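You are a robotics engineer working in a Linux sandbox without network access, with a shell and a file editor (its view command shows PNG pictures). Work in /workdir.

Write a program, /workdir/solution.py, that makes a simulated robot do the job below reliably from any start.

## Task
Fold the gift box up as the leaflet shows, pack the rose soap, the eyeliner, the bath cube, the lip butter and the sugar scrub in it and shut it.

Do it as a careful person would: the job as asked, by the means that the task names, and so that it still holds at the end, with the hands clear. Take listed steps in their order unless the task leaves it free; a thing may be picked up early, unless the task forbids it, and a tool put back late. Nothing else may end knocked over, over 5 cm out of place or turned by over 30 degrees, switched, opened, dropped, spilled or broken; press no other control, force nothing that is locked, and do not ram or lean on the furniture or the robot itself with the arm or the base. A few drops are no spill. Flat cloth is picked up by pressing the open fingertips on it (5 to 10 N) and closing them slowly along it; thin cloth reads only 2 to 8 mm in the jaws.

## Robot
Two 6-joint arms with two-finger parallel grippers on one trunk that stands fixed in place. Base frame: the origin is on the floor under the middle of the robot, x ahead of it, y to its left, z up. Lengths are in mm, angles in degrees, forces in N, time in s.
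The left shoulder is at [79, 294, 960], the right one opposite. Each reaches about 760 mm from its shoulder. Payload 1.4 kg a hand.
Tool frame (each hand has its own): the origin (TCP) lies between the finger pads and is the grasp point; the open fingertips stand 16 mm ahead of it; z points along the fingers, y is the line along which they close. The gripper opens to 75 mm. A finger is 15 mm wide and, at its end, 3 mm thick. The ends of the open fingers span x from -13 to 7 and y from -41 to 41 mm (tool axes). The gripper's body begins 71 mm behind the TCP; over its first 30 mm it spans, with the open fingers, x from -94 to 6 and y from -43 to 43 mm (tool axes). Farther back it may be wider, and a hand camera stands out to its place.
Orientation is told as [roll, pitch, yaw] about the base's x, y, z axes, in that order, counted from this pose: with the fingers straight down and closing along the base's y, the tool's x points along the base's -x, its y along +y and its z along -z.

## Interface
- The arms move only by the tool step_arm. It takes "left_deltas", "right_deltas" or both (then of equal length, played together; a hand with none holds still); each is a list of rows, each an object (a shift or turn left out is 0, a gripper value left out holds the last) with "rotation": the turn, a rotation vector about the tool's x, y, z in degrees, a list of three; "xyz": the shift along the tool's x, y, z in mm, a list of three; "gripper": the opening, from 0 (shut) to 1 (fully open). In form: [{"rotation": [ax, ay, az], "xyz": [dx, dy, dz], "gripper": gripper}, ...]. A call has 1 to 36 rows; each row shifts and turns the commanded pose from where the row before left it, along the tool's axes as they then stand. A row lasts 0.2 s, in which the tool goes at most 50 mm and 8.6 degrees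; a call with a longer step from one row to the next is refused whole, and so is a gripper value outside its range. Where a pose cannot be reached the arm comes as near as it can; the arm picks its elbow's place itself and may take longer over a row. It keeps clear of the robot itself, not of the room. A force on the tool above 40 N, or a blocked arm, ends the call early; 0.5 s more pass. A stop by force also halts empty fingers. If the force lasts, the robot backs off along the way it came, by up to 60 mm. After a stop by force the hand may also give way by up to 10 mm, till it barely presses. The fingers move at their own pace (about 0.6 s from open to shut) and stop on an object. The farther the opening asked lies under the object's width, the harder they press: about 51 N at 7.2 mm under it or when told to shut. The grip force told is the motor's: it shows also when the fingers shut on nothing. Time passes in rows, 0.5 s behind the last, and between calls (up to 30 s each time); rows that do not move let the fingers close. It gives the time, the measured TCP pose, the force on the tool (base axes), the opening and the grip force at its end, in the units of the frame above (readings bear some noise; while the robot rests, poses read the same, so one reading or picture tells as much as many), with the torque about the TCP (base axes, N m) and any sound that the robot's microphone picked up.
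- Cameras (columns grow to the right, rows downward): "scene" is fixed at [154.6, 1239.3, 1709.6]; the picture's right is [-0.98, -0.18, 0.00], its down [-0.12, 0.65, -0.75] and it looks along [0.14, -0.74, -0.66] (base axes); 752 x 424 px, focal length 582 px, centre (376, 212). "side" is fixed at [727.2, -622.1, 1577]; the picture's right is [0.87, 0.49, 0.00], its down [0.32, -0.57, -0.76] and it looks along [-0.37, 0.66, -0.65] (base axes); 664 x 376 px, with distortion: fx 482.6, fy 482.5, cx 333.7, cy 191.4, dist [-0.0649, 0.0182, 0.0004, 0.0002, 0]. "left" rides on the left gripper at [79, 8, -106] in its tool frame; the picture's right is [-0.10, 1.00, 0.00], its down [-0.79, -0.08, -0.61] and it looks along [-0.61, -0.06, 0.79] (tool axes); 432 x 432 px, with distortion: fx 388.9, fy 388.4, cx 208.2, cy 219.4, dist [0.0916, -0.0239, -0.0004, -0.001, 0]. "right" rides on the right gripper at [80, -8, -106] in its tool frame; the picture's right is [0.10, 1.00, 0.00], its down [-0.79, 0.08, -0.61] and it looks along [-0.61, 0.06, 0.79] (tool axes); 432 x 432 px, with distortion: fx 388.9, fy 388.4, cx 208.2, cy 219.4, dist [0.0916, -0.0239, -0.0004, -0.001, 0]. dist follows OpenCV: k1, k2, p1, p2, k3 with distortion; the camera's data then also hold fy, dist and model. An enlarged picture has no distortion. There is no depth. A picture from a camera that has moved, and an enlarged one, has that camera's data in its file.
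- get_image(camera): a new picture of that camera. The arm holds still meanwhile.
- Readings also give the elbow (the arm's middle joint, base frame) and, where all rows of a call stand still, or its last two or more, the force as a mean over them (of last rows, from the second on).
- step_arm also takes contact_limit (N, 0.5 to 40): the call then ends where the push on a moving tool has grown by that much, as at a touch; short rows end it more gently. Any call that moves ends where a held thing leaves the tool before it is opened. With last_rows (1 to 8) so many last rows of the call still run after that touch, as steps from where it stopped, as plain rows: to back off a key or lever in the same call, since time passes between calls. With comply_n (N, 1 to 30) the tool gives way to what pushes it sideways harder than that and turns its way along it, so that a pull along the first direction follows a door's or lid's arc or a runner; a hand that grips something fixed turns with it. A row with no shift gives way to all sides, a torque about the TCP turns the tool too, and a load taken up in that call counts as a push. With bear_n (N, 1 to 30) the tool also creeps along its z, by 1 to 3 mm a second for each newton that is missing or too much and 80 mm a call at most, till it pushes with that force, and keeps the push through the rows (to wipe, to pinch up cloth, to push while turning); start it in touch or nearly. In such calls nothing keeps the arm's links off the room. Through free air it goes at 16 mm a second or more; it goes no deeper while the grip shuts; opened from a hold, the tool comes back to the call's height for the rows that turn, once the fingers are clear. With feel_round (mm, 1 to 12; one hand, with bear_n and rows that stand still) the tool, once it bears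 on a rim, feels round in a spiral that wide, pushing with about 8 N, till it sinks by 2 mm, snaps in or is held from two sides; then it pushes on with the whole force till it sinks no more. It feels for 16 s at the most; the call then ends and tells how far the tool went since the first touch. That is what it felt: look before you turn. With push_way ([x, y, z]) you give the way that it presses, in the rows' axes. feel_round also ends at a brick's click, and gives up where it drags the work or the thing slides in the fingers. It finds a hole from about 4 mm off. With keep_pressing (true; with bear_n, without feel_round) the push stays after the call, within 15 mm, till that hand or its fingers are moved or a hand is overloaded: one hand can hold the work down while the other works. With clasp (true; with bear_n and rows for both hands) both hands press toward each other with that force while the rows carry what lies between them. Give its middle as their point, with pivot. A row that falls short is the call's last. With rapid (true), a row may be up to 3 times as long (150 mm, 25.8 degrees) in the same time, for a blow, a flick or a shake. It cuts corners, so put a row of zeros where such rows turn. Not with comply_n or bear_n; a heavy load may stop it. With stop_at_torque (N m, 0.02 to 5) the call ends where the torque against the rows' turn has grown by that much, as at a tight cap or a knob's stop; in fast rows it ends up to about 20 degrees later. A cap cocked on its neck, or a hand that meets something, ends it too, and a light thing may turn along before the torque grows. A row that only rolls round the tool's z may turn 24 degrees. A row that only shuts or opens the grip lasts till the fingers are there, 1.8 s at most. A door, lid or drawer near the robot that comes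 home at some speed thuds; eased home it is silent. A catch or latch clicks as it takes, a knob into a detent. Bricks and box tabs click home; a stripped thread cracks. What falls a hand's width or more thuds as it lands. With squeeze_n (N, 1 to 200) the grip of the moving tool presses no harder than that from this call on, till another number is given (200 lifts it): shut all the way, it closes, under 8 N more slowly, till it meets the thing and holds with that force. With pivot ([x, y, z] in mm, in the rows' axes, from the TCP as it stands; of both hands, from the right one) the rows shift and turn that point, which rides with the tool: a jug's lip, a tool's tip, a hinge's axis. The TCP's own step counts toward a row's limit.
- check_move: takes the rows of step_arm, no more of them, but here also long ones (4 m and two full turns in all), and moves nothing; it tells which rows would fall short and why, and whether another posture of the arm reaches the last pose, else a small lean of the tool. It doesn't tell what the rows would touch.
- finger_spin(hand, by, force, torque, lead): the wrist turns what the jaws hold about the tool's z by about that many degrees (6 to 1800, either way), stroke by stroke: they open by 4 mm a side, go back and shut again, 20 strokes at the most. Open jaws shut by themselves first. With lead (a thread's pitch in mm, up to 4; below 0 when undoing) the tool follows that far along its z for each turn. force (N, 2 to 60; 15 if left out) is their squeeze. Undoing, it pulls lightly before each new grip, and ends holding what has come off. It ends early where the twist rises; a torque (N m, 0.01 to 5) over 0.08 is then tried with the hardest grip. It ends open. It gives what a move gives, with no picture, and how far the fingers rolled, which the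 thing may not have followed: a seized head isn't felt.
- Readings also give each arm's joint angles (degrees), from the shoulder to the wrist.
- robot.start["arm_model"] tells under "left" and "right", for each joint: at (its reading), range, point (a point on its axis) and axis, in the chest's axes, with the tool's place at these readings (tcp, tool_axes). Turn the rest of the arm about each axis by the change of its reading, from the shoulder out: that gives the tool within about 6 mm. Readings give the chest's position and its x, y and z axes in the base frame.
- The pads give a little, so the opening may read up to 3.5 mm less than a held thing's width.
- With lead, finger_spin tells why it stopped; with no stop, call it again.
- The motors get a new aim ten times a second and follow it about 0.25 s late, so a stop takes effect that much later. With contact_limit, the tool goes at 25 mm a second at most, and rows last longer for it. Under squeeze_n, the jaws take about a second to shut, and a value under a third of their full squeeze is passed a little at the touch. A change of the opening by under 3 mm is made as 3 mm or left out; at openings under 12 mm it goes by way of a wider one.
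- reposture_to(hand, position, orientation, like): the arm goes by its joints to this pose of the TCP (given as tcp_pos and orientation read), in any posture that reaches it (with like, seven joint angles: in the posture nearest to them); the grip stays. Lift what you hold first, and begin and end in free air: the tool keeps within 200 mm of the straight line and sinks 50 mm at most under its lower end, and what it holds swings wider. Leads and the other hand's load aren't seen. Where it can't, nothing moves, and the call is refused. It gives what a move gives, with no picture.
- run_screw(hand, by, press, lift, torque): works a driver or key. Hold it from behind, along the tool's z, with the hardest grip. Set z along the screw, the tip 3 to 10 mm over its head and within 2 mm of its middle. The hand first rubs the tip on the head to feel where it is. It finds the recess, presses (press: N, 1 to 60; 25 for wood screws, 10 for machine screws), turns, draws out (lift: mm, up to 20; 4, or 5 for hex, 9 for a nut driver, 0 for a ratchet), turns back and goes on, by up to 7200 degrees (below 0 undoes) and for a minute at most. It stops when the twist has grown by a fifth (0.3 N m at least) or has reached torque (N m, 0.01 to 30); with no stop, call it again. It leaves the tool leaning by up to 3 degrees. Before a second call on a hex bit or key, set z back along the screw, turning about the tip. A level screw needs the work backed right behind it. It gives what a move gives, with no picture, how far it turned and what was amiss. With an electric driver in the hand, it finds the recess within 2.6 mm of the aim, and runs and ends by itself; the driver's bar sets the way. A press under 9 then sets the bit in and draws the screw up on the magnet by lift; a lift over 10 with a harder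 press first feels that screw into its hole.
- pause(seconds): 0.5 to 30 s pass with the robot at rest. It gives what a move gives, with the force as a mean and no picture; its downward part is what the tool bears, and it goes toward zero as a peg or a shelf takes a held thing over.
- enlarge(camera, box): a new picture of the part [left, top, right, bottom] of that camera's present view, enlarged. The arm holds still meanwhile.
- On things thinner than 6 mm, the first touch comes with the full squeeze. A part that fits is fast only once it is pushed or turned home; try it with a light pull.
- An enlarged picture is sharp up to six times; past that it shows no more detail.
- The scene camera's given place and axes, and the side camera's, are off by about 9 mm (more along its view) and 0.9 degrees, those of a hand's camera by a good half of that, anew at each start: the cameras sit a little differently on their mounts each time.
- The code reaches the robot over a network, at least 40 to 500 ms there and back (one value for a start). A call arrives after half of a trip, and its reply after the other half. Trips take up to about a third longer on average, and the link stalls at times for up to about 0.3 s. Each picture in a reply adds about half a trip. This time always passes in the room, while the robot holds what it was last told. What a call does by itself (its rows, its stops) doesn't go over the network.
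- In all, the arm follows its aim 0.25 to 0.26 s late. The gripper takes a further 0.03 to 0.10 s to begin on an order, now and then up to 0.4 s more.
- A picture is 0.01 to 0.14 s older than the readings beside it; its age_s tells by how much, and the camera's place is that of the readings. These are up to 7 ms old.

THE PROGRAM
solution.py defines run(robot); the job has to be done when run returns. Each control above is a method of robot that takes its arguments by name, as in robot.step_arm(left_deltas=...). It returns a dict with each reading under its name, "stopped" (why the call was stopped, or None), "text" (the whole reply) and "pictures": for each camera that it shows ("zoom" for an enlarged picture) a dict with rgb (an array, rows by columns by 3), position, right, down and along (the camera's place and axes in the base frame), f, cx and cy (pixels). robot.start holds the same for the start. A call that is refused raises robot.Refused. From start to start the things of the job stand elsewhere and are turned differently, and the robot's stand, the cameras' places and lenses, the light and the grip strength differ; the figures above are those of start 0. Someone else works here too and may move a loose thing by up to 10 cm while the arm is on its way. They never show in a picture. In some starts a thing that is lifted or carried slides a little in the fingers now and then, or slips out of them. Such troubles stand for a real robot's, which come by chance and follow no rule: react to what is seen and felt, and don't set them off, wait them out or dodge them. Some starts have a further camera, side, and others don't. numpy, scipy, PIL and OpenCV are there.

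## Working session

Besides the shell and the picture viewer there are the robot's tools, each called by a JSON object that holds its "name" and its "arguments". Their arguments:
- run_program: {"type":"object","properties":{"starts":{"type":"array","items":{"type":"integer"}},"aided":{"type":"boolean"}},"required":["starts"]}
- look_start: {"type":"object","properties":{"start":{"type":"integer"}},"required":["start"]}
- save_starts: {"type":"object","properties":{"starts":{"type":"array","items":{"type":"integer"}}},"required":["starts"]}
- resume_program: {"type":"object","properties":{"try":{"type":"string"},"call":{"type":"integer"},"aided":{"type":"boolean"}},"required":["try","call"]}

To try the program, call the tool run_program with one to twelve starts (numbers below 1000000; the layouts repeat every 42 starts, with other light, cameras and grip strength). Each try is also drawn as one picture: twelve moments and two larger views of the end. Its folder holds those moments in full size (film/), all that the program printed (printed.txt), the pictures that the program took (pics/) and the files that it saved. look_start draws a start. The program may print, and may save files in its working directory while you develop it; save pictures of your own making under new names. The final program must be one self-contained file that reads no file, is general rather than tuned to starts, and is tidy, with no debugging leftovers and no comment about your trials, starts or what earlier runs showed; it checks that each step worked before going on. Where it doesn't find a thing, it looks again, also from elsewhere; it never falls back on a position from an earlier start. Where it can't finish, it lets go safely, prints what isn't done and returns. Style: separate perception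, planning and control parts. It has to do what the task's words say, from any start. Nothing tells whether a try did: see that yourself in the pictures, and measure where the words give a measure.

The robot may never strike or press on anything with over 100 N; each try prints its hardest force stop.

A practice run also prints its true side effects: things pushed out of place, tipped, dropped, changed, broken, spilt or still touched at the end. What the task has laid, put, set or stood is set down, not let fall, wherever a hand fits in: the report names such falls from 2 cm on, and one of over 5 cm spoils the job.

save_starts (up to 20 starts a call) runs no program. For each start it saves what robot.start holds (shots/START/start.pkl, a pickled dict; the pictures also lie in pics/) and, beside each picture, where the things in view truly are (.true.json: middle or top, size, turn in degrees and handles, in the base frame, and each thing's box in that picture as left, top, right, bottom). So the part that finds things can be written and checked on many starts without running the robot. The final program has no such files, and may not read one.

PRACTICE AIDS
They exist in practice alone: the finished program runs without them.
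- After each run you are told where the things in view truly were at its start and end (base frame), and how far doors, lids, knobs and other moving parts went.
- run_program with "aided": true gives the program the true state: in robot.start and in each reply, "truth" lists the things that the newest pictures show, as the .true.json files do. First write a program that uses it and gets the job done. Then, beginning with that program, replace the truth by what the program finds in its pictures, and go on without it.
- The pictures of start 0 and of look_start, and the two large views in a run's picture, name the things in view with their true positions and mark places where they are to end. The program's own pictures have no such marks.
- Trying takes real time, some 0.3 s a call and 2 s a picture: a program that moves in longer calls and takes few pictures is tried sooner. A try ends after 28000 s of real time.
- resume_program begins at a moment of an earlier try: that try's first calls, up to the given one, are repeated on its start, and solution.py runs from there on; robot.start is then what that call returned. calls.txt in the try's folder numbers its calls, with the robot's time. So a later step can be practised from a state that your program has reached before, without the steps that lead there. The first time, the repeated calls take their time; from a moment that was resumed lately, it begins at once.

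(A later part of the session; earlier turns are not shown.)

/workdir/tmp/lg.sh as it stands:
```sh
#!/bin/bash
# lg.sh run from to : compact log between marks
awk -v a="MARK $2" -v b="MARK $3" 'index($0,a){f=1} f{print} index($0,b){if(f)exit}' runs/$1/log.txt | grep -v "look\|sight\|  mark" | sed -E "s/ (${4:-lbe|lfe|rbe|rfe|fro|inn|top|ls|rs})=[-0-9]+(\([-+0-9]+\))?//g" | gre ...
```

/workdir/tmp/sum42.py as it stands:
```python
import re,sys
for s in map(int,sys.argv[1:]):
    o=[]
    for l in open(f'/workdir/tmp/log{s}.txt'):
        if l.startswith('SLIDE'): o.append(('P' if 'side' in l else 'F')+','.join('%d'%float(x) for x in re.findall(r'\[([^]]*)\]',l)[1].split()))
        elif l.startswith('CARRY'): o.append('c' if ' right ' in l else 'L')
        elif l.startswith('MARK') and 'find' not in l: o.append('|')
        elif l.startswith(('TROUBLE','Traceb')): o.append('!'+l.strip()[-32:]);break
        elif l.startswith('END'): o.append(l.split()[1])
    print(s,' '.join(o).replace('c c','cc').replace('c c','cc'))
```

{"name": "run_program", "arguments": {"starts": [45,46,47,48,49,50,51,52,57,58,59,61], "aided": true}}

```text
start 45: the program ran to its end; ended at 1505 s after 674 calls; force stops 1, the hardest at 40 N; side effects: none; picture: runs/053_start45/film.png
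truly, at the start (base frame, mm): gift box middle [347.0, 72.0, 741.0], turned 8.0 degrees; rose soap middle [217.0, -102.0, 750.0], turned -18.0 degrees; gift box inside top [347.0, 73.0, 743.0], turned 8.0 degrees; eyeliner middle [316.0, -255.0, 749.0], turned 136.0 degrees; bath cube middle [550.0, -141.0, 750.0], turned 22.0 degrees; lip butter middle [236.0, -191.0, 749.0], turned -2.0 degrees; sugar scrub middle [479.0, -177.0, 750.0], turned -180.0 degrees; gift box left side middle [240.0, 56.0, 741.0], turned to -0.0 degrees (shut 90.0, open 0.0); gift box left front ear middle [256.0, -55.0, 741.0], turned to -0.0 degrees (shut 90.0, open 0.0); gift box front wall middle [363.0, -40.0, 741.0], turned to -0.0 degrees (shut 90.0, open 0.0); gift box wall top middle [368.0, -70.0, 741.0], turned to -0.0 degrees (shut 90.0, open 0.0); gift box inner wall middle [372.0, -99.0, 741.0], turned to -0.0 degrees (shut 90.0, open 0.0); gift box left back ear middle [224.0, 167.0, 741.0], turned to 0.0 degrees (shut 90.0, open 0.0); gift box back wall middle [331.0, 184.0, 741.0], turned to -0.0 degrees (shut 90.0, open 0.0); gift box right side middle [454.0, 87.0, 741.0], turned to -0.0 degrees (shut 90.0, open 0.0); gift box right front ear middle [470.0, -24.0, 741.0], turned to -0.0 degrees (shut 90.0, open 0.0)
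truly, at the end (base frame, mm): gift box middle [373.0, 82.0, 741.0], turned 10.0 degrees; rose soap middle [338.0, 115.0, 753.0], turned 10.0 degrees; gift box inside top [373.0, 84.0, 743.0], turned 10.0 degrees; bath cube middle [401.0, 126.0, 753.0], turned 10.0 degrees; lip butter middle [346.0, 67.0, 753.0], turned 8.0 degrees; sugar scrub middle [402.0, 79.0, 753.0], turned 175.0 degrees
truly, parts that move: gift box left side turns from 90 (shut) to 0 (open) degrees: -0 at the start, -0 to 144.2 on the way, 89.6 at the end; gift box left front ear turns from 90 (shut) to 0 (open) degrees: -0 at the start, -17.5 to 159.5 on the way, 89.6 at the end; gift box front wall turns from 90 (shut) to 0 (open) degrees: -0 at the start, -0.9 to 90.5 on the way, 89.6 at the end; gift box wall top turns from 90 (shut) to 0 (open) degrees: -0 at the start, -0 to 81.6 on the way, 79.4 at the end; gift box inner wall turns from 90 (shut) to 0 (open) degrees: -0 at the start, -0 to 125.1 on the way, 99.7 at the end; gift box left back ear turns from 90 (shut) to 0 (open) degrees: 0 at the start, -17.7 to 153.2 on the way, 89.5 at the end; gift box back wall turns from 90 (shut) to 0 (open) degrees: -0 at the start, -0.7 to 89 on the way, 87.7 at the end; gift box right side turns from 90 (shut) to 0 (open) degrees: -0 at the start, -0 to 148.4 on the way, 89.7 at the end

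start 46: the program ran to its end; ended at 1511 s after 659 calls; force stops 0; side effects: none; picture: runs/053_start46/film.png
truly, at the start (base frame, mm): gift box middle [408.0, 129.0, 741.0], turned 10.0 degrees; rose soap middle [372.0, -152.0, 750.0], turned -37.0 degrees; gift box inside top [408.0, 131.0, 743.0], turned 10.0 degrees; eyeliner middle [457.0, -295.0, 749.0], turned -119.0 degrees; bath cube middle [518.0, -200.0, 750.0], turned 8.0 degrees; lip butter middle [617.0, -216.0, 749.0], turned -14.0 degrees; sugar scrub middle [325.0, -222.0, 750.0], turned 90.0 degrees; gift box left front ear middle [321.0, 0.0, 741.0], turned to -0.0 degrees (shut 90.0, open 0.0); gift box left side middle [301.0, 111.0, 741.0], turned to -0.0 degrees (shut 90.0, open 0.0); gift box front wall middle [428.0, 18.0, 741.0], turned to -0.0 degrees (shut 90.0, open 0.0); gift box wall top middle [433.0, -12.0, 741.0], turned to -0.0 degrees (shut 90.0, open 0.0); gift box left back ear middle [282.0, 221.0, 741.0], turned to 0.0 degrees (shut 90.0, open 0.0); gift box inner wall middle [438.0, -41.0, 741.0], turned to -0.0 degrees (shut 90.0, open 0.0); gift box back wall middle [388.0, 241.0, 741.0], turned to -0.0 degrees (shut 90.0, open 0.0); gift box right front ear middle [534.0, 37.0, 741.0], turned to -0.0 degrees (shut 90.0, open 0.0); gift box right side middle [514.0, 148.0, 741.0], turned to -0.0 degrees (shut 90.0, open 0.0)
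truly, at the end (base frame, mm): gift box middle [377.0, 88.0, 741.0], turned 10.0 degrees; rose soap middle [343.0, 117.0, 753.0], turned 10.0 degrees; gift box inside top [377.0, 90.0, 743.0], turned 10.0 degrees; eyeliner middle [384.0, 39.0, 752.0], turned -170.0 degrees; bath cube middle [402.0, 131.0, 753.0], turned 10.0 degrees; lip butter middle [349.0, 76.0, 753.0], turned 22.0 degrees; sugar scrub middle [406.0, 84.0, 753.0], turned 85.0 degrees
truly, parts that move: gift box left front ear turns from 90 (shut) to 0 (open) degrees: -0 at the start, -7.5 to 149.2 on the way, 89.6 at the end; gift box left side turns from 90 (shut) to 0 (open) degrees: -0 at the start, -0 to 139.9 on the way, 89.6 at the end; gift box front wall turns from 90 (shut) to 0 (open) degrees: -0 at the start, -0.1 to 90.5 on the way, 89.6 at the end; gift box wall top turns from 90 (shut) to 0 (open) degrees: -0 at the start, -0 to 81.1 on the way, 79.2 at the end; gift box left back ear turns from 90 (shut) to 0 (open) degrees: 0 at the start, -7.8 to 152.1 on the way, 89.5 at the end; gift box inner wall turns from 90 (shut) to 0 (open) degrees: -0 at the start, -0 to 124.2 on the way, 99.9 at the end; gift box back wall turns from 90 (shut) to 0 (open) degrees: -0 at the start, -0.2 to 90.5 on the way, 87.8 at the end; gift box right front ear turns from 90 (shut) to 0 (open) degrees: -0 at the start, -24.7 to 158.5 on the way, 89.6 at the end

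start 47: the program ran to its end; ended at 1409 s after 730 calls; force stops 0; side effects: none; picture: runs/053_start47/film.png
truly, at the start (base frame, mm): gift box middle [422.0, 99.0, 741.0], turned -12.0 degrees; rose soap middle [385.0, -204.0, 750.0], turned 132.0 degrees; gift box inside top [423.0, 101.0, 743.0], turned -12.0 degrees; eyeliner middle [255.0, -300.0, 749.0], turned -25.0 degrees; bath cube middle [538.0, -196.0, 750.0], turned 85.0 degrees; lip butter middle [242.0, -117.0, 749.0], turned 96.0 degrees; sugar scrub middle [467.0, -295.0, 750.0], turned -134.0 degrees; gift box left front ear middle [294.0, 11.0, 741.0], turned to -0.0 degrees (shut 90.0, open 0.0); gift box left side middle [316.0, 121.0, 741.0], turned to -0.0 degrees (shut 90.0, open 0.0); gift box front wall middle [400.0, -12.0, 741.0], turned to -0.0 degrees (shut 90.0, open 0.0); gift box wall top middle [394.0, -41.0, 741.0], turned to -0.0 degrees (shut 90.0, open 0.0); gift box inner wall middle [388.0, -70.0, 741.0], turned to -0.0 degrees (shut 90.0, open 0.0); gift box left back ear middle [339.0, 231.0, 741.0], turned to 0.0 degrees (shut 90.0, open 0.0); gift box right front ear middle [506.0, -33.0, 741.0], turned to -0.0 degrees (shut 90.0, open 0.0); gift box back wall middle [445.0, 210.0, 741.0], turned to -0.0 degrees (shut 90.0, open 0.0); gift box right side middle [528.0, 77.0, 741.0], turned to -0.0 degrees (shut 90.0, open 0.0)
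truly, at the end (base frame, mm): gift box middle [450.0, -54.0, 741.0], turned 20.0 degrees; rose soap middle [410.0, -29.0, 753.0], turned -159.0 degrees; gift box inside top [450.0, -53.0, 743.0], turned 20.0 degrees; eyeliner middle [467.0, -101.0, 752.0], turned -159.0 degrees; bath cube middle [471.0, -8.0, 753.0], turned 110.0 degrees; lip butter middle [425.0, -74.0, 753.0], turned 87.0 degrees; sugar scrub middle [480.0, -54.0, 753.0], turned -143.0 degrees
truly, parts that move: gift box left front ear turns from 90 (shut) to 0 (open) degrees: -0 at the start, -2.3 to 150 on the way, 89.6 at the end; gift box left side turns from 90 (shut) to 0 (open) degrees: -0 at the start, -0 to 136 on the way, 89.6 at the end; gift box front wall turns from 90 (shut) to 0 (open) degrees: -0 at the start, -0.1 to 91 on the way, 89.5 at the end; gift box wall top turns from 90 (shut) to 0 (open) degrees: -0 at the start, -0.1 to 83.6 on the way, 81.4 at the end; gift box inner wall turns from 90 (shut) to 0 (open) degrees: -0 at the start, -0 to 123.5 on the way, 97.8 at the end; gift box left back ear turns from 90 (shut) to 0 (open) degrees: 0 at the start, -2.3 to 158.1 on the way, 89.5 at the end; gift box right front ear turns from 90 (shut) to 0 (open) degrees: -0 at the start, -17.8 to 151.6 on the way, 89.6 at the end; gift box back wall turns from 90 (shut) to 0 (open) degrees: -0 at the start, -1.3 to 90.6 on the way, 88.3 at the end

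start 48: the program ran to its end; ended at 699 s after 389 calls; force stops 0; side effects: none; picture: runs/053_start48/film.png
truly, at the start (base frame, mm): gift box middle [420.0, 95.0, 741.0], turned 24.0 degrees; rose soap middle [494.0, -188.0, 750.0], turned 163.0 degrees; gift box inside top [419.0, 97.0, 743.0], turned 24.0 degrees; eyeliner middle [364.0, -172.0, 749.0], turned -4.0 degrees; bath cube middle [398.0, -257.0, 750.0], turned 159.0 degrees; lip butter middle [320.0, -278.0, 749.0], turned -2.0 degrees; sugar scrub middle [501.0, -297.0, 750.0], turned -154.0 degrees; gift box left side middle [321.0, 52.0, 741.0], turned to 0.0 degrees (shut 90.0, open 0.0); gift box left front ear middle [366.0, -51.0, 741.0], turned to -0.0 degrees (shut 90.0, open 0.0); gift box left back ear middle [276.0, 155.0, 741.0], turned to 0.0 degrees (shut 90.0, open 0.0); gift box front wall middle [465.0, -9.0, 741.0], turned to -0.0 degrees (shut 90.0, open 0.0); gift box wall top middle [477.0, -36.0, 741.0], turned to -0.0 degrees (shut 90.0, open 0.0); gift box inner wall middle [489.0, -63.0, 741.0], turned to -0.0 degrees (shut 90.0, open 0.0); gift box back wall middle [374.0, 199.0, 741.0], turned to -0.0 degrees (shut 90.0, open 0.0); gift box left lid wing middle [240.0, 262.0, 741.0], turned to 0.0 degrees (shut 90.0, open 0.0); gift box right side middle [519.0, 138.0, 741.0], turned to -0.0 degrees (shut 90.0, open 0.0)
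truly, at the end (base frame, mm): gift box middle [386.0, 160.0, 742.0], turned 0.0 degrees; rose soap middle [494.0, -188.0, 750.0], turned 163.0 degrees; gift box inside top [386.0, 162.0, 743.0], turned 0.0 degrees; eyeliner middle [364.0, -172.0, 749.0], turned -4.0 degrees; bath cube middle [398.0, -257.0, 750.0], turned 159.0 degrees; lip butter middle [320.0, -278.0, 749.0], turned -2.0 degrees; sugar scrub middle [501.0, -297.0, 750.0], turned -154.0 degrees; gift box left side middle [302.0, 160.0, 768.0], turned to 84.4 degrees (shut 90.0, open 0.0); gift box left front ear middle [332.0, 76.0, 771.0], turned to 88.9 degrees (shut 90.0, open 0.0); gift box inner wall middle [386.0, 52.0, 810.0], turned to 66.6 degrees (shut 90.0, open 0.0); gift box wall top middle [387.0, 38.0, 786.0], turned to 8.6 degrees (shut 90.0, open 0.0); gift box front wall middle [386.0, 57.0, 762.0], turned to 51.0 degrees (shut 90.0, open 0.0); gift box left back ear middle [331.0, 247.0, 771.0], turned to 82.1 degrees (shut 90.0, open 0.0); gift box right front ear middle [443.0, 73.0, 772.0], turned to 82.7 degrees (shut 90.0, open 0.0); gift box right side middle [472.0, 160.0, 768.0], turned to 81.5 degrees (shut 90.0, open 0.0); gift box back wall middle [386.0, 273.0, 741.0], turned to -0.0 degrees (shut 90.0, open 0.0)
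truly, parts that move: gift box left side turns from 90 (shut) to 0 (open) degrees: 0 at the start, 0 to 141.7 on the way, 84.4 at the end; gift box left front ear turns from 90 (shut) to 0 (open) degrees: -0 at the start, -11.5 to 160.2 on the way, 88.9 at the end; gift box left back ear turns from 90 (shut) to 0 (open) degrees: 0 at the start, -11.7 to 147.8 on the way, 82.1 at the end; gift box front wall turns from 90 (shut) to 0 (open) degrees: -0 at the start, -0.1 to 91.2 on the way, 51 at the end; gift box wall top turns from 90 (shut) to 0 (open) degrees: -0 at the start, -0 to 22.9 on the way, 8.6 at the end; gift box inner wall turns from 90 (shut) to 0 (open) degrees: -0 at the start, -0 to 116.9 on the way, 66.6 at the end; gift box back wall turns from 90 (shut) to 0 (open) degrees: -0 at the start, -0.2 to 0.1 on the way, -0 at the end; gift box left lid wing turns from 90 (shut) to 0 (open) degrees: 0 at the start, 0 to 0 on the way, 0 at the end

start 49: the program ran to its end; ended at 1723 s after 758 calls; force stops 1, the hardest at 40 N; side effects: none; picture: runs/053_start49/film.png
truly, at the start (base frame, mm): gift box middle [452.0, 157.0, 741.0], turned -6.0 degrees; rose soap middle [497.0, -134.0, 750.0], turned -16.0 degrees; gift box inside top [452.0, 159.0, 743.0], turned -6.0 degrees; eyeliner middle [366.0, -98.0, 749.0], turned 173.0 degrees; bath cube middle [604.0, -125.0, 750.0], turned 163.0 degrees; lip butter middle [287.0, -105.0, 749.0], turned -21.0 degrees; sugar scrub middle [380.0, -180.0, 750.0], turned -138.0 degrees; gift box left front ear middle [333.0, 56.0, 741.0], turned to -0.0 degrees (shut 90.0, open 0.0); gift box left side middle [344.0, 168.0, 741.0], turned to -0.0 degrees (shut 90.0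, open 0.0); gift box front wall middle [441.0, 44.0, 741.0], turned to -0.0 degrees (shut 90.0, open 0.0); gift box wall top middle [438.0, 15.0, 741.0], turned to -0.0 degrees (shut 90.0, open 0.0); gift box inner wall middle [435.0, -15.0, 741.0], turned to -0.0 degrees (shut 90.0, open 0.0); gift box left back ear middle [356.0, 280.0, 741.0], turned to 0.0 degrees (shut 90.0, open 0.0); gift box right front ear middle [548.0, 35.0, 741.0], turned to -0.0 degrees (shut 90.0, open 0.0); gift box back wall middle [463.0, 270.0, 741.0], turned to -0.0 degrees (shut 90.0, open 0.0); gift box right side middle [560.0, 147.0, 741.0], turned to -0.0 degrees (shut 90.0, open 0.0)
truly, at the end (base frame, mm): gift box middle [393.0, 42.0, 741.0], turned 10.0 degrees; rose soap middle [357.0, 71.0, 753.0], turned 10.0 degrees; gift box inside top [393.0, 43.0, 743.0], turned 10.0 degrees; eyeliner middle [403.0, -7.0, 752.0], turned -170.0 degrees; bath cube middle [422.0, 85.0, 753.0], turned -170.0 degrees; lip butter middle [365.0, 25.0, 753.0], turned -11.0 degrees; sugar scrub middle [426.0, 36.0, 753.0], turned -128.0 degrees
truly, parts that move: gift box left front ear turns from 90 (shut) to 0 (open) degrees: -0 at the start, -4.9 to 150.8 on the way, 89.6 at the end; gift box left side turns from 90 (shut) to 0 (open) degrees: -0 at the start, -0 to 137.7 on the way, 89.6 at the end; gift box front wall turns from 90 (shut) to 0 (open) degrees: -0 at the start, -0.1 to 91.2 on the way, 89.5 at the end; gift box wall top turns from 90 (shut) to 0 (open) degrees: -0 at the start, -0 to 89.8 on the way, 87.9 at the end; gift box inner wall turns from 90 (shut) to 0 (open) degrees: -0 at the start, -0 to 121.2 on the way, 91.3 at the end; gift box left back ear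 turns from 90 (shut) to 0 (open) degrees: 0 at the start, -4.9 to 155.5 on the way, 89.5 at the end; gift box right front ear turns from 90 (shut) to 0 (open) degrees: -0 at the start, -17.1 to 143 on the way, 89.6 at the end; gift box back wall turns from 90 (shut) to 0 (open) degrees: -0 at the start, -10.3 to 90.5 on the way, 87.6 at the end

start 50: the program ran to its end; ended at 1602 s after 728 calls; force stops 0; side effects: none; picture: runs/053_start50/film.png
truly, at the start (base frame, mm): gift box middle [399.0, 260.0, 741.0], turned 41.0 degrees; rose soap middle [258.0, 2.0, 750.0], turned -95.0 degrees; gift box inside top [397.0, 262.0, 743.0], turned 41.0 degrees; eyeliner middle [350.0, -86.0, 749.0], turned -57.0 degrees; bath cube middle [365.0, 7.0, 750.0], turned -150.0 degrees; lip butter middle [461.0, 10.0, 749.0], turned -142.0 degrees; sugar scrub middle [264.0, -140.0, 750.0], turned -125.0 degrees; gift box left side middle [317.0, 189.0, 741.0], turned to -0.0 degrees (shut 90.0, open 0.0); gift box left back ear middle [243.0, 273.0, 741.0], turned to 0.0 degrees (shut 90.0, open 0.0); gift box left front ear middle [392.0, 105.0, 741.0], turned to -0.0 degrees (shut 90.0, open 0.0); gift box back wall middle [324.0, 345.0, 741.0], turned to -0.0 degrees (shut 90.0, open 0.0); gift box front wall middle [473.0, 175.0, 741.0], turned to -0.0 degrees (shut 90.0, open 0.0); gift box wall top middle [493.0, 153.0, 741.0], turned to -0.0 degrees (shut 90.0, open 0.0); gift box left lid wing middle [177.0, 364.0, 741.0], turned to 0.0 degrees (shut 90.0, open 0.0); gift box inner wall middle [513.0, 131.0, 741.0], turned to -0.0 degrees (shut 90.0, open 0.0); gift box right side middle [480.0, 332.0, 741.0], turned to -0.0 degrees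 (shut 90.0, open 0.0)
truly, at the end (base frame, mm): gift box middle [386.0, 94.0, 741.0], turned 10.0 degrees; rose soap middle [351.0, 125.0, 753.0], turned 10.0 degrees; gift box inside top [386.0, 96.0, 743.0], turned 10.0 degrees; eyeliner middle [396.0, 45.0, 752.0], turned 10.0 degrees; bath cube middle [415.0, 137.0, 753.0], turned -79.0 degrees; lip butter middle [357.0, 78.0, 753.0], turned -131.0 degrees; sugar scrub middle [416.0, 91.0, 753.0], turned -115.0 degrees
truly, parts that move: gift box left side turns from 90 (shut) to 0 (open) degrees: -0 at the start, -0 to 142 on the way, 89.6 at the end; gift box left back ear turns from 90 (shut) to 0 (open) degrees: 0 at the start, -12.3 to 151.9 on the way, 89.5 at the end; gift box left front ear turns from 90 (shut) to 0 (open) degrees: -0 at the start, -12.1 to 160.4 on the way, 89.6 at the end; gift box back wall turns from 90 (shut) to 0 (open) degrees: -0 at the start, -9.8 to 90.5 on the way, 87.7 at the end; gift box front wall turns from 90 (shut) to 0 (open) degrees: -0 at the start, -2.9 to 90.5 on the way, 89.5 at the end; gift box wall top turns from 90 (shut) to 0 (open) degrees: -0 at the start, -3.2 to 88.4 on the way, 86.5 at the end; gift box left lid wing turns from 90 (shut) to 0 (open) degrees: 0 at the start, 0 to 150.1 on the way, 88 at the end; gift box inner wall turns from 90 (shut) to 0 (open) degrees: -0 at the start, -0 to 127.9 on the way, 92.7 at the end

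start 51: the program ran to its end; ended at 1685 s after 849 calls; force stops 2, the hardest at 40 N; side effects: none; picture: runs/053_start51/film.png
truly, at the start (base frame, mm): gift box middle [464.0, 82.0, 741.0], turned 0.0 degrees; rose soap middle [637.0, -216.0, 750.0], turned -101.0 degrees; gift box inside top [464.0, 84.0, 743.0], turned 0.0 degrees; eyeliner middle [442.0, -173.0, 749.0], turned -11.0 degrees; bath cube middle [556.0, -219.0, 750.0], turned 115.0 degrees; lip butter middle [333.0, -242.0, 749.0], turned 39.0 degrees; sugar scrub middle [480.0, -273.0, 750.0], turned 32.0 degrees; gift box left side middle [355.0, 82.0, 741.0], turned to -0.0 degrees (shut 90.0, open 0.0); gift box left front ear middle [355.0, -30.0, 741.0], turned to -0.0 degrees (shut 90.0, open 0.0); gift box left back ear middle [356.0, 195.0, 741.0], turned to 0.0 degrees (shut 90.0, open 0.0); gift box front wall middle [463.0, -31.0, 741.0], turned to -0.0 degrees (shut 90.0, open 0.0); gift box wall top middle [463.0, -61.0, 741.0], turned to -0.0 degrees (shut 90.0, open 0.0); gift box inner wall middle [463.0, -91.0, 741.0], turned to -0.0 degrees (shut 90.0, open 0.0); gift box back wall middle [464.0, 195.0, 741.0], turned to -0.0 degrees (shut 90.0, open 0.0); gift box left lid wing middle [367.0, 307.0, 741.0], turned to 0.0 degrees (shut 90.0, open 0.0); gift box right side middle [572.0, 82.0, 741.0], turned to -0.0 degrees (shut 90.0, open 0.0)
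truly, at the end (base frame, mm): gift box middle [430.0, -1.0, 741.0], turned 0.0 degrees; rose soap middle [401.0, 34.0, 753.0], turned 0.0 degrees; gift box inside top [430.0, 0.0, 743.0], turned 0.0 degrees; eyeliner middle [428.0, -50.0, 752.0], turned -1.0 degrees; bath cube middle [464.0, 34.0, 753.0], turned 89.0 degrees; lip butter middle [398.0, -12.0, 753.0], turned 39.0 degrees; sugar scrub middle [457.0, -14.0, 753.0], turned 31.0 degrees
truly, parts that move: gift box left side turns from 90 (shut) to 0 (open) degrees: -0 at the start, -0 to 140.1 on the way, 89.6 at the end; gift box left front ear turns from 90 (shut) to 0 (open) degrees: -0 at the start, -8.6 to 154.1 on the way, 89.6 at the end; gift box left back ear turns from 90 (shut) to 0 (open) degrees: 0 at the start, -8.7 to 150.8 on the way, 90.7 at the end; gift box front wall turns from 90 (shut) to 0 (open) degrees: -0 at the start, -0.1 to 90.5 on the way, 89.5 at the end; gift box wall top turns from 90 (shut) to 0 (open) degrees: -0 at the start, -0.2 to 83.5 on the way, 81.6 at the end; gift box inner wall turns from 90 (shut) to 0 (open) degrees: -0 at the start, -0 to 123.3 on the way, 97.5 at the end; gift box back wall turns from 90 (shut) to 0 (open) degrees: -0 at the start, -0.5 to 90.5 on the way, 88.6 at the end; gift box left lid wing turns from 90 (shut) to 0 (open) degrees: 0 at the start, 0 to 158.7 on the way, 92.5 at the end

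start 52: the program ran to its end; ended at 1760 s after 797 calls; force stops 0; side effects: none; picture: runs/053_start52/film.png
truly, at the start (base frame, mm): gift box middle [463.0, 307.0, 741.0], turned 4.0 degrees; rose soap middle [497.0, -41.0, 750.0], turned 46.0 degrees; gift box inside top [463.0, 309.0, 743.0], turned 4.0 degrees; eyeliner middle [547.0, -174.0, 749.0], turned 43.0 degrees; bath cube middle [419.0, 58.0, 750.0], turned -151.0 degrees; lip butter middle [335.0, -176.0, 749.0], turned 61.0 degrees; sugar scrub middle [610.0, -1.0, 750.0], turned -58.0 degrees; gift box left front ear middle [363.0, 188.0, 741.0], turned to -0.0 degrees (shut 90.0, open 0.0); gift box left side middle [355.0, 300.0, 741.0], turned to -0.0 degrees (shut 90.0, open 0.0); gift box wall top middle [473.0, 165.0, 741.0], turned to -0.0 degrees (shut 90.0, open 0.0); gift box inner wall middle [475.0, 135.0, 741.0], turned to -0.0 degrees (shut 90.0, open 0.0); gift box front wall middle [471.0, 194.0, 741.0], turned to -0.0 degrees (shut 90.0, open 0.0); gift box left back ear middle [348.0, 412.0, 741.0], turned to 0.0 degrees (shut 90.0, open 0.0); gift box right front ear middle [578.0, 202.0, 741.0], turned to -0.0 degrees (shut 90.0, open 0.0); gift box back wall middle [455.0, 420.0, 741.0], turned to -0.0 degrees (shut 90.0, open 0.0); gift box right side middle [571.0, 315.0, 741.0], turned to -0.0 degrees (shut 90.0, open 0.0)
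truly, at the end (base frame, mm): gift box middle [411.0, 46.0, 741.0], turned 10.0 degrees; rose soap middle [378.0, 80.0, 753.0], turned 9.0 degrees; gift box inside top [410.0, 48.0, 743.0], turned 10.0 degrees; eyeliner middle [419.0, 1.0, 752.0], turned 10.0 degrees; bath cube middle [439.0, 92.0, 753.0], turned -170.0 degrees; lip butter middle [383.0, 36.0, 753.0], turned 71.0 degrees; sugar scrub middle [441.0, 47.0, 753.0], turned -19.0 degrees
truly, parts that move: gift box left front ear turns from 90 (shut) to 0 (open) degrees: -0 at the start, -7.7 to 153.2 on the way, 89.6 at the end; gift box left side turns from 90 (shut) to 0 (open) degrees: -0 at the start, -0 to 139 on the way, 89.6 at the end; gift box wall top turns from 90 (shut) to 0 (open) degrees: -0 at the start, -0 to 83.4 on the way, 81.6 at the end; gift box inner wall turns from 90 (shut) to 0 (open) degrees: -0 at the start, -0 to 123.1 on the way, 97.6 at the end; gift box front wall turns from 90 (shut) to 0 (open) degrees: -0 at the start, -0.1 to 90.7 on the way, 89.5 at the end; gift box left back ear turns from 90 (shut) to 0 (open) degrees: 0 at the start, -7.7 to 156.4 on the way, 88.3 at the end; gift box right front ear turns from 90 (shut) to 0 (open) degrees: -0 at the start, -16.6 to 160.1 on the way, 89.6 at the end; gift box back wall turns from 90 (shut) to 0 (open) degrees: -0 at the start, -4.7 to 90.5 on the way, 87.8 at the end

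start 57: the program ran to its end; ended at 1374 s after 682 calls; force stops 1, the hardest at 40 N; side effects: none; picture: runs/053_start57/film.png
truly, at the start (base frame, mm): gift box middle [384.0, 292.0, 741.0], turned 13.0 degrees; rose soap middle [316.0, 18.0, 750.0], turned 108.0 degrees; gift box inside top [383.0, 293.0, 743.0], turned 13.0 degrees; eyeliner middle [429.0, 28.0, 749.0], turned 93.0 degrees; bath cube middle [584.0, -106.0, 750.0], turned -43.0 degrees; lip butter middle [569.0, 67.0, 749.0], turned 31.0 degrees; sugar scrub middle [632.0, -24.0, 750.0], turned -46.0 degrees; gift box left front ear middle [304.0, 158.0, 741.0], turned to -0.0 degrees (shut 90.0, open 0.0); gift box left side middle [278.0, 267.0, 741.0], turned to -0.0 degrees (shut 90.0, open 0.0); gift box front wall middle [409.0, 181.0, 741.0], turned to -0.0 degrees (shut 90.0, open 0.0); gift box wall top middle [416.0, 152.0, 741.0], turned to -0.0 degrees (shut 90.0, open 0.0); gift box inner wall middle [423.0, 123.0, 741.0], turned to -0.0 degrees (shut 90.0, open 0.0); gift box left back ear middle [253.0, 377.0, 741.0], turned to 0.0 degrees (shut 90.0, open 0.0); gift box back wall middle [358.0, 402.0, 741.0], turned to -0.0 degrees (shut 90.0, open 0.0); gift box right front ear middle [514.0, 206.0, 741.0], turned to -0.0 degrees (shut 90.0, open 0.0); gift box right side middle [489.0, 316.0, 741.0], turned to -0.0 degrees (shut 90.0, open 0.0)
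truly, at the end (base frame, mm): gift box middle [382.0, 86.0, 741.0], turned 10.0 degrees; rose soap middle [353.0, 117.0, 753.0], turned -170.0 degrees; gift box inside top [382.0, 87.0, 743.0], turned 10.0 degrees; eyeliner middle [395.0, 38.0, 752.0], turned 9.0 degrees; bath cube middle [414.0, 128.0, 753.0], turned -81.0 degrees; lip butter middle [354.0, 68.0, 753.0], turned 40.0 degrees; sugar scrub middle [414.0, 86.0, 753.0], turned 39.0 degrees
truly, parts that move: gift box left front ear turns from 90 (shut) to 0 (open) degrees: -0 at the start, -6.6 to 163.1 on the way, 89.6 at the end; gift box left side turns from 90 (shut) to 0 (open) degrees: -0 at the start, -0 to 139.1 on the way, 89.6 at the end; gift box front wall turns from 90 (shut) to 0 (open) degrees: -0 at the start, -0.1 to 90.9 on the way, 89.5 at the end; gift box wall top turns from 90 (shut) to 0 (open) degrees: -0 at the start, -0 to 89.5 on the way, 87.6 at the end; gift box inner wall turns from 90 (shut) to 0 (open) degrees: -0 at the start, -0 to 123.9 on the way, 91.7 at the end; gift box left back ear turns from 90 (shut) to 0 (open) degrees: 0 at the start, -6.7 to 157.4 on the way, 88.2 at the end; gift box back wall turns from 90 (shut) to 0 (open) degrees: -0 at the start, -0.2 to 90.5 on the way, 87.6 at the end; gift box right front ear turns from 90 (shut) to 0 (open) degrees: -0 at the start, -20.8 to 160.6 on the way, 89.6 at the end

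start 58: the program ran to its end; ended at 1661 s after 749 calls; force stops 0; side effects: none; picture: runs/053_start58/film.png
truly, at the start (base frame, mm): gift box middle [459.0, 121.0, 741.0], turned 1.0 degrees; rose soap middle [377.0, -176.0, 750.0], turned -53.0 degrees; gift box inside top [459.0, 123.0, 743.0], turned 1.0 degrees; eyeliner middle [306.0, -41.0, 749.0], turned 67.0 degrees; bath cube middle [605.0, -62.0, 750.0], turned -58.0 degrees; lip butter middle [465.0, -203.0, 749.0], turned -178.0 degrees; sugar scrub middle [453.0, -143.0, 750.0], turned -3.0 degrees; gift box left side middle [351.0, 119.0, 741.0], turned to -0.0 degrees (shut 90.0, open 0.0); gift box left back ear middle [349.0, 231.0, 741.0], turned to 0.0 degrees (shut 90.0, open 0.0); gift box left front ear middle [354.0, 6.0, 741.0], turned to -0.0 degrees (shut 90.0, open 0.0); gift box back wall middle [457.0, 234.0, 741.0], turned to -0.0 degrees (shut 90.0, open 0.0); gift box front wall middle [462.0, 8.0, 741.0], turned to -0.0 degrees (shut 90.0, open 0.0); gift box left lid wing middle [357.0, 344.0, 741.0], turned to 0.0 degrees (shut 90.0, open 0.0); gift box wall top middle [462.0, -22.0, 741.0], turned to -0.0 degrees (shut 90.0, open 0.0); gift box inner wall middle [463.0, -52.0, 741.0], turned to -0.0 degrees (shut 90.0, open 0.0); gift box lid middle [455.0, 342.0, 741.0], turned to 0.0 degrees (shut 90.0, open 0.0)
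truly, at the end (base frame, mm): gift box middle [407.0, 42.0, 741.0], turned 10.0 degrees; rose soap middle [371.0, 71.0, 753.0], turned -5.0 degrees; gift box inside top [407.0, 44.0, 743.0], turned 10.0 degrees; eyeliner middle [416.0, -6.0, 752.0], turned 9.0 degrees; bath cube middle [437.0, 86.0, 753.0], turned -80.0 degrees; lip butter middle [378.0, 28.0, 753.0], turned 178.0 degrees; sugar scrub middle [437.0, 38.0, 753.0], turned 37.0 degrees
truly, parts that move: gift box left side turns from 90 (shut) to 0 (open) degrees: -0 at the start, -0 to 138.9 on the way, 89.6 at the end; gift box left back ear turns from 90 (shut) to 0 (open) degrees: 0 at the start, -6.6 to 151.3 on the way, 85.3 at the end; gift box left front ear turns from 90 (shut) to 0 (open) degrees: -0 at the start, -6.5 to 160.8 on the way, 89.6 at the end; gift box back wall turns from 90 (shut) to 0 (open) degrees: -0 at the start, -0.8 to 89.8 on the way, 87.6 at the end; gift box front wall turns from 90 (shut) to 0 (open) degrees: -0 at the start, -0.1 to 90.5 on the way, 89.5 at the end; gift box left lid wing turns from 90 (shut) to 0 (open) degrees: 0 at the start, 0 to 159.8 on the way, 93.3 at the end; gift box wall top turns from 90 (shut) to 0 (open) degrees: -0 at the start, -0 to 83.2 on the way, 81.2 at the end; gift box inner wall turns from 90 (shut) to 0 (open) degrees: -0 at the start, -0.4 to 126.2 on the way, 97.9 at the end

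start 59: the program ran to its end; ended at 1578 s after 677 calls; force stops 0; side effects: none; picture: runs/053_start59/film.png
truly, at the start (base frame, mm): gift box middle [407.0, 90.0, 741.0], turned -27.0 degrees; rose soap middle [351.0, -172.0, 750.0], turned -142.0 degrees; gift box inside top [408.0, 91.0, 743.0], turned -27.0 degrees; eyeliner middle [511.0, -169.0, 749.0], turned 170.0 degrees; bath cube middle [454.0, -241.0, 750.0], turned 178.0 degrees; lip butter middle [623.0, -254.0, 749.0], turned 124.0 degrees; sugar scrub middle [358.0, -274.0, 750.0], turned 63.0 degrees; gift box left front ear middle [260.0, 39.0, 741.0], turned to -0.0 degrees (shut 90.0, open 0.0); gift box front wall middle [355.0, -11.0, 741.0], turned to -0.0 degrees (shut 90.0, open 0.0); gift box wall top middle [342.0, -37.0, 741.0], turned to -0.0 degrees (shut 90.0, open 0.0); gift box inner wall middle [328.0, -64.0, 741.0], turned to -0.0 degrees (shut 90.0, open 0.0); gift box left side middle [311.0, 139.0, 741.0], turned to -0.0 degrees (shut 90.0, open 0.0); gift box right front ear middle [452.0, -60.0, 741.0], turned to -0.0 degrees (shut 90.0, open 0.0); gift box left back ear middle [363.0, 239.0, 741.0], turned to 0.0 degrees (shut 90.0, open 0.0); gift box right side middle [503.0, 40.0, 741.0], turned to -0.0 degrees (shut 90.0, open 0.0); gift box back wall middle [459.0, 191.0, 741.0], turned to -0.0 degrees (shut 90.0, open 0.0)
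truly, at the end (base frame, mm): gift box middle [443.0, -18.0, 741.0], turned 20.0 degrees; rose soap middle [407.0, 7.0, 753.0], turned -161.0 degrees; gift box inside top [442.0, -16.0, 743.0], turned 20.0 degrees; eyeliner middle [460.0, -60.0, 752.0], turned -160.0 degrees; bath cube middle [463.0, 29.0, 753.0], turned -160.0 degrees; lip butter middle [417.0, -38.0, 753.0], turned 173.0 degrees; sugar scrub middle [472.0, -16.0, 753.0], turned 53.0 degrees
truly, parts that move: gift box left front ear turns from 90 (shut) to 0 (open) degrees: -0 at the start, -4.1 to 160.2 on the way, 89.6 at the end; gift box front wall turns from 90 (shut) to 0 (open) degrees: -0 at the start, -0.1 to 90.8 on the way, 89.6 at the end; gift box wall top turns from 90 (shut) to 0 (open) degrees: -0 at the start, -0 to 81.4 on the way, 79.5 at the end; gift box inner wall turns from 90 (shut) to 0 (open) degrees: -0 at the start, -0.1 to 123.5 on the way, 99.6 at the end; gift box left side turns from 90 (shut) to 0 (open) degrees: -0 at the start, -0 to 136.2 on the way, 89.6 at the end; gift box right front ear turns from 90 (shut) to 0 (open) degrees: -0 at the start, -18.8 to 153 on the way, 89.6 at the end; gift box left back ear turns from 90 (shut) to 0 (open) degrees: 0 at the start, -4.1 to 154.2 on the way, 89.5 at the end; gift box right side turns from 90 (shut) to 0 (open) degrees: -0 at the start, -0 to 144.8 on the way, 89.6 at the end

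start 61: the program ran to its end; ended at 1307 s after 657 calls; force stops 0; side effects: none; picture: runs/053_start61/film.png
truly, at the start (base frame, mm): gift box middle [458.0, 25.0, 741.0], turned -5.0 degrees; rose soap middle [301.0, -222.0, 750.0], turned 4.0 degrees; gift box inside top [458.0, 27.0, 743.0], turned -5.0 degrees; eyeliner middle [559.0, -237.0, 749.0], turned 83.0 degrees; bath cube middle [413.0, -285.0, 750.0], turned 95.0 degrees; lip butter middle [270.0, -309.0, 749.0], turned -140.0 degrees; sugar scrub middle [414.0, -352.0, 750.0], turned -83.0 degrees; gift box left side middle [351.0, 36.0, 741.0], turned to -0.0 degrees (shut 90.0, open 0.0); gift box left front ear middle [340.0, -76.0, 741.0], turned to -0.0 degrees (shut 90.0, open 0.0); gift box left back ear middle [361.0, 148.0, 741.0], turned to 0.0 degrees (shut 90.0, open 0.0); gift box front wall middle [447.0, -87.0, 741.0], turned to -0.0 degrees (shut 90.0, open 0.0); gift box inner wall middle [442.0, -146.0, 741.0], turned to -0.0 degrees (shut 90.0, open 0.0); gift box wall top middle [445.0, -117.0, 741.0], turned to -0.0 degrees (shut 90.0, open 0.0); gift box back wall middle [469.0, 138.0, 741.0], turned to -0.0 degrees (shut 90.0, open 0.0); gift box left lid wing middle [382.0, 258.0, 741.0], turned to 0.0 degrees (shut 90.0, open 0.0); gift box right side middle [566.0, 15.0, 741.0], turned to -0.0 degrees (shut 90.0, open 0.0)
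truly, at the end (base frame, mm): gift box middle [479.0, -66.0, 741.0], turned 20.0 degrees; gift box inside top [478.0, -64.0, 743.0], turned 20.0 degrees; eyeliner middle [495.0, -112.0, 752.0], turned 21.0 degrees; lip butter middle [453.0, -85.0, 753.0], turned -149.0 degrees; sugar scrub middle [508.0, -65.0, 753.0], turned -93.0 degrees
truly, parts that move: gift box left side turns from 90 (shut) to 0 (open) degrees: -0 at the start, -0 to 139.3 on the way, 89.6 at the end; gift box left front ear turns from 90 (shut) to 0 (open) degrees: -0 at the start, -6.7 to 150.9 on the way, 89.6 at the end; gift box left back ear turns from 90 (shut) to 0 (open) degrees: 0 at the start, -6.7 to 154.7 on the way, 86.6 at the end; gift box front wall turns from 90 (shut) to 0 (open) degrees: -0 at the start, -0.3 to 90.7 on the way, 89.5 at the end; gift box inner wall turns from 90 (shut) to 0 (open) degrees: -0 at the start, -0 to 121.8 on the way, 92.7 at the end; gift box wall top turns from 90 (shut) to 0 (open) degrees: -0 at the start, -0 to 88.5 on the way, 86.5 at the end; gift box back wall turns from 90 (shut) to 0 (open) degrees: -0 at the start, -0.4 to 89.4 on the way, 88.3 at the end; gift box left lid wing turns from 90 (shut) to 0 (open) degrees: 0 at the start, 0 to 147.6 on the way, 88.1 at the end
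```

```bash
cd /workdir; cp -r src tmp/src_run053; for s in 45 46 47 48 49 50 51 52 57 58 59 61; do echo == $s; grep -h "TROUBLE\|STOP\|^END\|Not done\|The box is\|Traceback\|thud" runs/053_start$s/log.txt | grep -v "left the tool" | cut -c1-170; done; python3 tmp/sum42.py $(seq 0 41)
```

```text
== 45
  STOP 51 stopped in row 15 (left hand): the force on the tool passed its limit at 40 N (the reading []
  STOP 335 None ['right hand out of reach, approached as far as the arm can: row 7 (row 7: the arm would meet the other arm; short by 3.0 mm and 0.0 degrees)']
The box is folded, packed and shut.
END t1505 373,82,10 
== 46
  STOP 344 None ['right hand out of reach, approached as far as the arm can: row 7 (row 7: the arm would meet the other arm; short by 12.0 mm and 0.0 degrees)']
The box is folded, packed and shut.
END t1511 377,88,10 
== 47
The box is folded, packed and shut.
END t1409 450,-54,20 
== 48
TROUBLE 317 the right hand was stopped
TROUBLE 343 the hands find no room to roll the front wall
TROUBLE 363 the hands find no room to roll the front wall
TROUBLE 389 the hands find no room to roll the front wall
Not done: roll the front wall, fold the lid's flaps, fold the back wall up, pack the gifts, shut the lid, draw the hands back. Reason: the hands find no room to roll the 
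END t699 386,160,0 fro=51 inn=67 lbe=82 lfe=89 ls=84 rfe=83 rs=82 top=9
== 49
  STOP 167 stopped in row 4 (left hand): the force on the tool passed its limit at 40 N (the readings []
The box is folded, packed and shut.
END t1723 393,42,10 
== 50
The box is folded, packed and shut.
END t1602 386,94,10 
== 51
  STOP 211 stopped in row 18 (left hand): the force on the tool passed its limit at 40 N (the reading []
  STOP 268 stopped in row 13 (left hand): the force on the tool passed its limit at 40 N (the reading []
The box is folded, packed and shut.
END t1685 430,-1,0 
== 52
  STOP 681 None ['left hand out of reach, approached as far as the arm can: row 25 (row 25: joint 4 at its end (1 is at the shoulder); short by 18.0 mm and 3.0 degrees)']
The box is folded, packed and shut.
END t1760 411,46,10 
== 57
  STOP 63 stopped in row 2 (left hand): the force on the tool passed its limit at 40 N (the readings []
  STOP 353 None ['right hand out of reach, approached as far as the arm can: row 7 (row 7: the arm would meet the other arm; short by 6.0 mm and 0.0 degrees)']
The box is folded, packed and shut.
END t1374 382,86,10 
== 58
  STOP 429 None ['right hand out of reach, approached as far as the arm can: row 7 (row 7: the arm would meet the other arm; short by 9.0 mm and 0.0 degrees)']
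The box is folded, packed and shut.
END t1661 407,42,10 
== 59
The box is folded, packed and shut.
END t1578 443,-18,20 
== 61
The box is folded, packed and shut.
END t1307 479,-66,20 
0 | cc P355,135,-10 c P415,135,20 | c | P395,135,0 | L P375,90,10 | cccc L | | t910
1 cc P495,180,20 | P475,135,-20 | P475,180,0 | P495,90,10 | c P475,0,0 | ccccc | | t918
2 P435,135,0 | P435,90,-10 | | | P455,-45,0 | cccccc | | t841
3 | P395,135,0 | | P415,90,-10 P415,45,0 | | ccccccc | | t816
4 | | | P395,135,0 P395,135,10 P395,90,0 | P375,90,10 | ccccc | | t791
5 P375,135,0 | | | P395,90,0 | P375,90,10 | cccccc | | t823
6 | P395,135,0 | | P395,90,-10 P395,0,-10 | | ccccc | | t779
7 | P375,135,0 | | P395,135,0 | P375,45,10 | ccc L c | | t828
8 | P335,270,-20 c P375,270,20 | | P355,180,0 P395,135,0 | c L P375,90,10 | L L c L c | | t904
9 | | | P415,45,-10 | | cccccc | | t798
10 | L P395,180,-10 | P415,225,0 | | cc P395,45,10 | ccccc | | t853
11 P355,180,0 | P295,180,-10 P335,225,20 | | P375,135,0 P355,45,-10 | | ccccccc | | t862
12 | cc P395,180,10 | | P395,135,0 | P375,90,10 | cc L ccc | | t853
13 | c P375,180,-10 | L P395,225,0 | | P375,90,10 | cc L L L | | t840
14 P435,225,0 | L c P415,90,-10 | | | P435,0,10 | ccccc | | t876
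15 | L c P395,135,0 c | | | P375,90,10 | ccc L c | | t859
16 | c P375,90,-10 | P395,135,0 | P415,45,0 | | ccccc | | t825
17 | | P395,135,0 | P395,90,-10 P395,0,-10 | | ccccc | | t808
18 | | | P415,45,0 | | cccccc | | t788
19 P415,135,0 | | | P475,-45,20 | | ccccc | | t787
20 | P395,135,0 | | P395,90,-10 P415,45,0 | | ccccc | | t774
21 c P375,90,20 | P395,135,0 P355,135,10 P375,135,0 | | | P375,90,10 | ccc L c | | t885
22 | c P355,135,-10 L P395,180,10 | | | P375,90,10 | ccc L c | | t853
23 P495,180,20 | cc P455,90,-10 | | P455,90,0 | P455,-45,0 | ccccc | | t851
24 | | P395,135,0 | P395,90,0 | P375,90,10 | cccc L c | | t817
25 | cc P395,90,-10 | P395,135,0 | | P375,90,10 | cccccc | | t844
26 | ccc L L P415,90,-10 | P395,135,0 | | P415,45,10 | cc L cc L L | | t946
27 | c P375,135,0 | | P395,90,10 P395,0,-10 | | ccccc | | t809
28 | | P395,135,0 | P415,45,0 | | cccccc | | t790
29 | c P415,135,20 | L | |
30 | P355,135,-10 P415,135,0 | | P415,90,-10 P395,135,0 P395,45,-10 | | L ccccc | | t849
31 P415,180,0 | cc P355,135,-10
32 | | c P395,135,0 | | P375,90,10 | L cccc | | t802
33 | c P435,90,-10 | c | | P435,0,10 | cc L c L cc | | t888
34 | c L P455,45,-10 | | P435,135,0 | P455,-45,0 | cccccc | | t865
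35 | P395,180,0 cc P375,90,-10 P415,135,0 | | | P375,90,10 | c L ccccc | | t879
36 | c P415,90,-10 | c | | P455,-45,0 | ccccc | | t833
37 P435,225,0 | c P415,90,-20 | P435,180,-10 | | c P415,0,10 | ccccc L | | t881
38 
39 | ccc P335,180,-20 c P395,180,10 | | | P375,90,10 | c L cccc | | t910
40 
41 
```

```bash
cd /workdir; pgrep -af fake.py | head; ls runs/053_start45 runs/053_start45/film; ls runs/053_start45/pics | tail -5; bash tmp/lg.sh 053_start48 fold_ears xx | head -40; grep -n "#31[0-9] " runs/053_start48/log.txt | cut -c1-200
```

```text
9457 xargs -P2 -I{} python3 tmp/fake.py {} q
runs/053_start45:
calls.txt
dev.pkl
film
film.png
log.txt
pics
printed.txt
solution.py

runs/053_start45/film:
00_0s.png
01_49s.png
02_70s.png
03_124s.png
04_221s.png
05_353s.png
06_492s.png
07_674s.png
08_840s.png
09_1036s.png
10_1226s.png
11_1505s.png
701_right.png
727_zoom.json
727_zoom.png
729_left.json
729_left.png
MARK fold_ears 265 t458 wall1035 cpu27 392,140,1
PLAN 265 0s Sweep ls a82 in52 top25 lean0 K2.1
  insist #276 t478 l [-65.2   0.2  18.2] tilt26.6 F [-4  2 11] w57.6/57 g2 | 393,139,1
  insist #278 t484 l [-66.3  -0.2  78.4] tilt0.6 F [ 1 -2  0] w75.0/75 g0 | 394,140,1
SEEN n2 395,135,0
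PLAN 281 0s Sweep rs a75 in52 top25 lean0 K1.4
  insist #291 t503 l [63.   1.6 19.3] tilt26.4 F [ 2 -1  6] w56.4/57 g2 | 388,141,1
  insist #293 t509 l [65.3 -2.6 78.7] tilt0.4 F [-4  0  0] w75.0/75 g0 | 386,141,1
SEEN n2 387,136,0
PLAN 296 1s l at [-51  48   4] z [-0.3  0.  -1. ] x [-1.   0.   0.3] c9 | r at [ -43 -206   10] z [ 0.5  0.6 -0.6] x [-0.9  0.4 -0.4] c8
  insist #302 t525 l [-53.1  48.5   7.7] tilt0.1 F [ 0  1 25] w0.0/0 g41 | 386,141,1
  insist #306 t533 r [ -42.9 -189.9    8.5] tilt-44.9 F [-2 -1  0] w0.0/0 g38 | 386,141,1
  insist #307 t534 r [ -41.3 -173.7   27.4] tilt-47.3 F [ 1 -3  2] w0.0/0 g38 | 386,141,1
  insist #308 t536 r [ -43.6 -138.6   69.5] tilt-41.9 F [ 0 -3 -2] w0.0/0 g37 | 386,141,1
  insist #309 t537 r [ -42.  -112.1   85. ] tilt-30.2 F [ 1 -3  0] w0.0/0 g38 | 386,141,1
  insist #310 t538 r [-41.7 -83.5  89.4] tilt-15.4 F [-1 -4  1] w0.0/0 g38 | 386,141,1
  insist #311 t540 r [-43.4 -71.4  81. ] tilt-12.1 F [-2 -5  2] w25.8/26 g0 | 386,141,1
  insist #312 t541 r [-43.5 -70.7  75.1] tilt-10.6 F [-1 -1  4] w46.4/46 g0 | 386,141,1
  insist #313 t542 r [-42.  -69.   63.6] tilt-7.0 F [0 0 4] w52.0/52 g0 | 386,141,1
  insist #314 t544 r [-41.6 -71.1  51.6] tilt-1.9 F [-2 -3  7] w52.0/52 g0 | 386,141,1
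  insist #315 t546 r [-41.  -68.9  44.2] tilt-1.8 F [-4 -4 15] w46.2/46 g0 | 386,141,1
  STOP 316 stopped in row 4 (right hand): the held thing left the tool; the commanded pose is now the []
  insist #316 t549 r [-36.5 -70.   32.5] tilt-2.4 F [0 0 0] w34.8/35 g6 | 387,143,1
  STOP 317 stopped in row 1 (right hand): the held thing left the tool; the commanded pose is now the []
TROUBLE 317 the right hand was stopped
  insist #318 t552 l [-44.3  46.2  76.1] tilt-0.2 F [-1  0  0] w0.0/0 g41 | 387,143,1
  insist #319 t554 r [-56.  -75.2 102.4] tilt-2.4 F [ 0  0 -3] w59.2/59 g0 | 386,160,0
SEEN n4 387,155,0
WRONG None {'top': np.float64(22.303910620340886), 'inner': np.float64(-23.91876406928914)} [ 1.7 -4.8 -0.1]
MARK find_gifts 343 t589 wall1312 cpu35 386,160,0
TROUBLE 343 the hands find no room to roll the front wall
SEEN n2 387,155,0
WRONG None {'top': np.float64(21.438036440461765), 'inner': np.float64(-24.61783578514266)} [ 1.9 -4.6 -0. ]
MARK find_gifts 363 t638 wall1425 cpu59 386,160,0
TROUBLE 363 the hands find no room to roll the front wall
SEEN n2 387,155,0
WRONG None {'top': np.float64(22.385381184424503), 'inner': np.float64(-23.511642354094597)} [ 1.6 -4.6 -0.1]
MARK find_gifts 389 t699 wall1565 cpu86 386,160,0
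TROUBLE 389 the hands find no room to roll the front wall
Not done: roll the front wall, fold the lid's flaps, fold the back wall up, pack the gifts, shut the lid, draw the hands back. Reason: the hands find no room to roll the 
215:  insist #310 t538 r [-41.7 -83.5  89.4] tilt-15.4 F [-1 -4  1] w0.0/0 g38 | 386,141,1 fro=81 inn=34 lbe=82 lfe=90 ls=84 rbe=86 rfe=88 top=7
216:  insist #311 t540 r [-43.4 -71.4  81. ] tilt-12.1 F [-2 -5  2] w25.8/26 g0 | 386,141,1 fro=91 inn=43 lbe=82 lfe=94 ls=84 rbe=86 rfe=92 top=12
217:  insist #312 t541 r [-43.5 -70.7  75.1] tilt-10.6 F [-1 -1  4] w46.4/46 g0 | 386,141,1 fro=91 inn=53 lbe=82 lfe=100 ls=84 rbe=86 rfe=95 top=15
218:  insist #313 t542 r [-42.  -69.   63.6] tilt-7.0 F [0 0 4] w52.0/52 g0 | 386,141,1 fro=91 inn=72 lbe=82 lfe=94 ls=84 rbe=86 rfe=92 top=15
219:  insist #314 t544 r [-41.6 -71.1  51.6] tilt-1.9 F [-2 -3  7] w52.0/52 g0 | 386,141,1 fro=91 inn=94 lbe=82 lfe=93 ls=84 rbe=86 rfe=92 top=14
220:  insist #315 t546 r [-41.  -68.9  44.2] tilt-1.8 F [-4 -4 15] w46.2/46 g0 | 386,141,1 fro=91 inn=102 lbe=82 lfe=93 ls=84 rbe=86 rfe=91 top=16
222:  insist #316 t549 r [-36.5 -70.   32.5] tilt-2.4 F [0 0 0] w34.8/35 g6 | 387,143,1 fro=90 inn=114 lbe=82 lfe=90 ls=85 rbe=86 rfe=90 top=23
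225:  insist #318 t552 l [-44.3  46.2  76.1] tilt-0.2 F [-1  0  0] w0.0/0 g41 | 387,143,1 fro=90 inn=117 lbe=82 lfe=90 ls=85 rbe=86 rfe=90 top=21
226:  insist #319 t554 r [-56.  -75.2 102.4] tilt-2.4 F [ 0  0 -3] w59.2/59 g0 | 386,160,0 fro=51 inn=67 lbe=82 lfe=89 ls=84 rbe=86 rs=82 top=9
```

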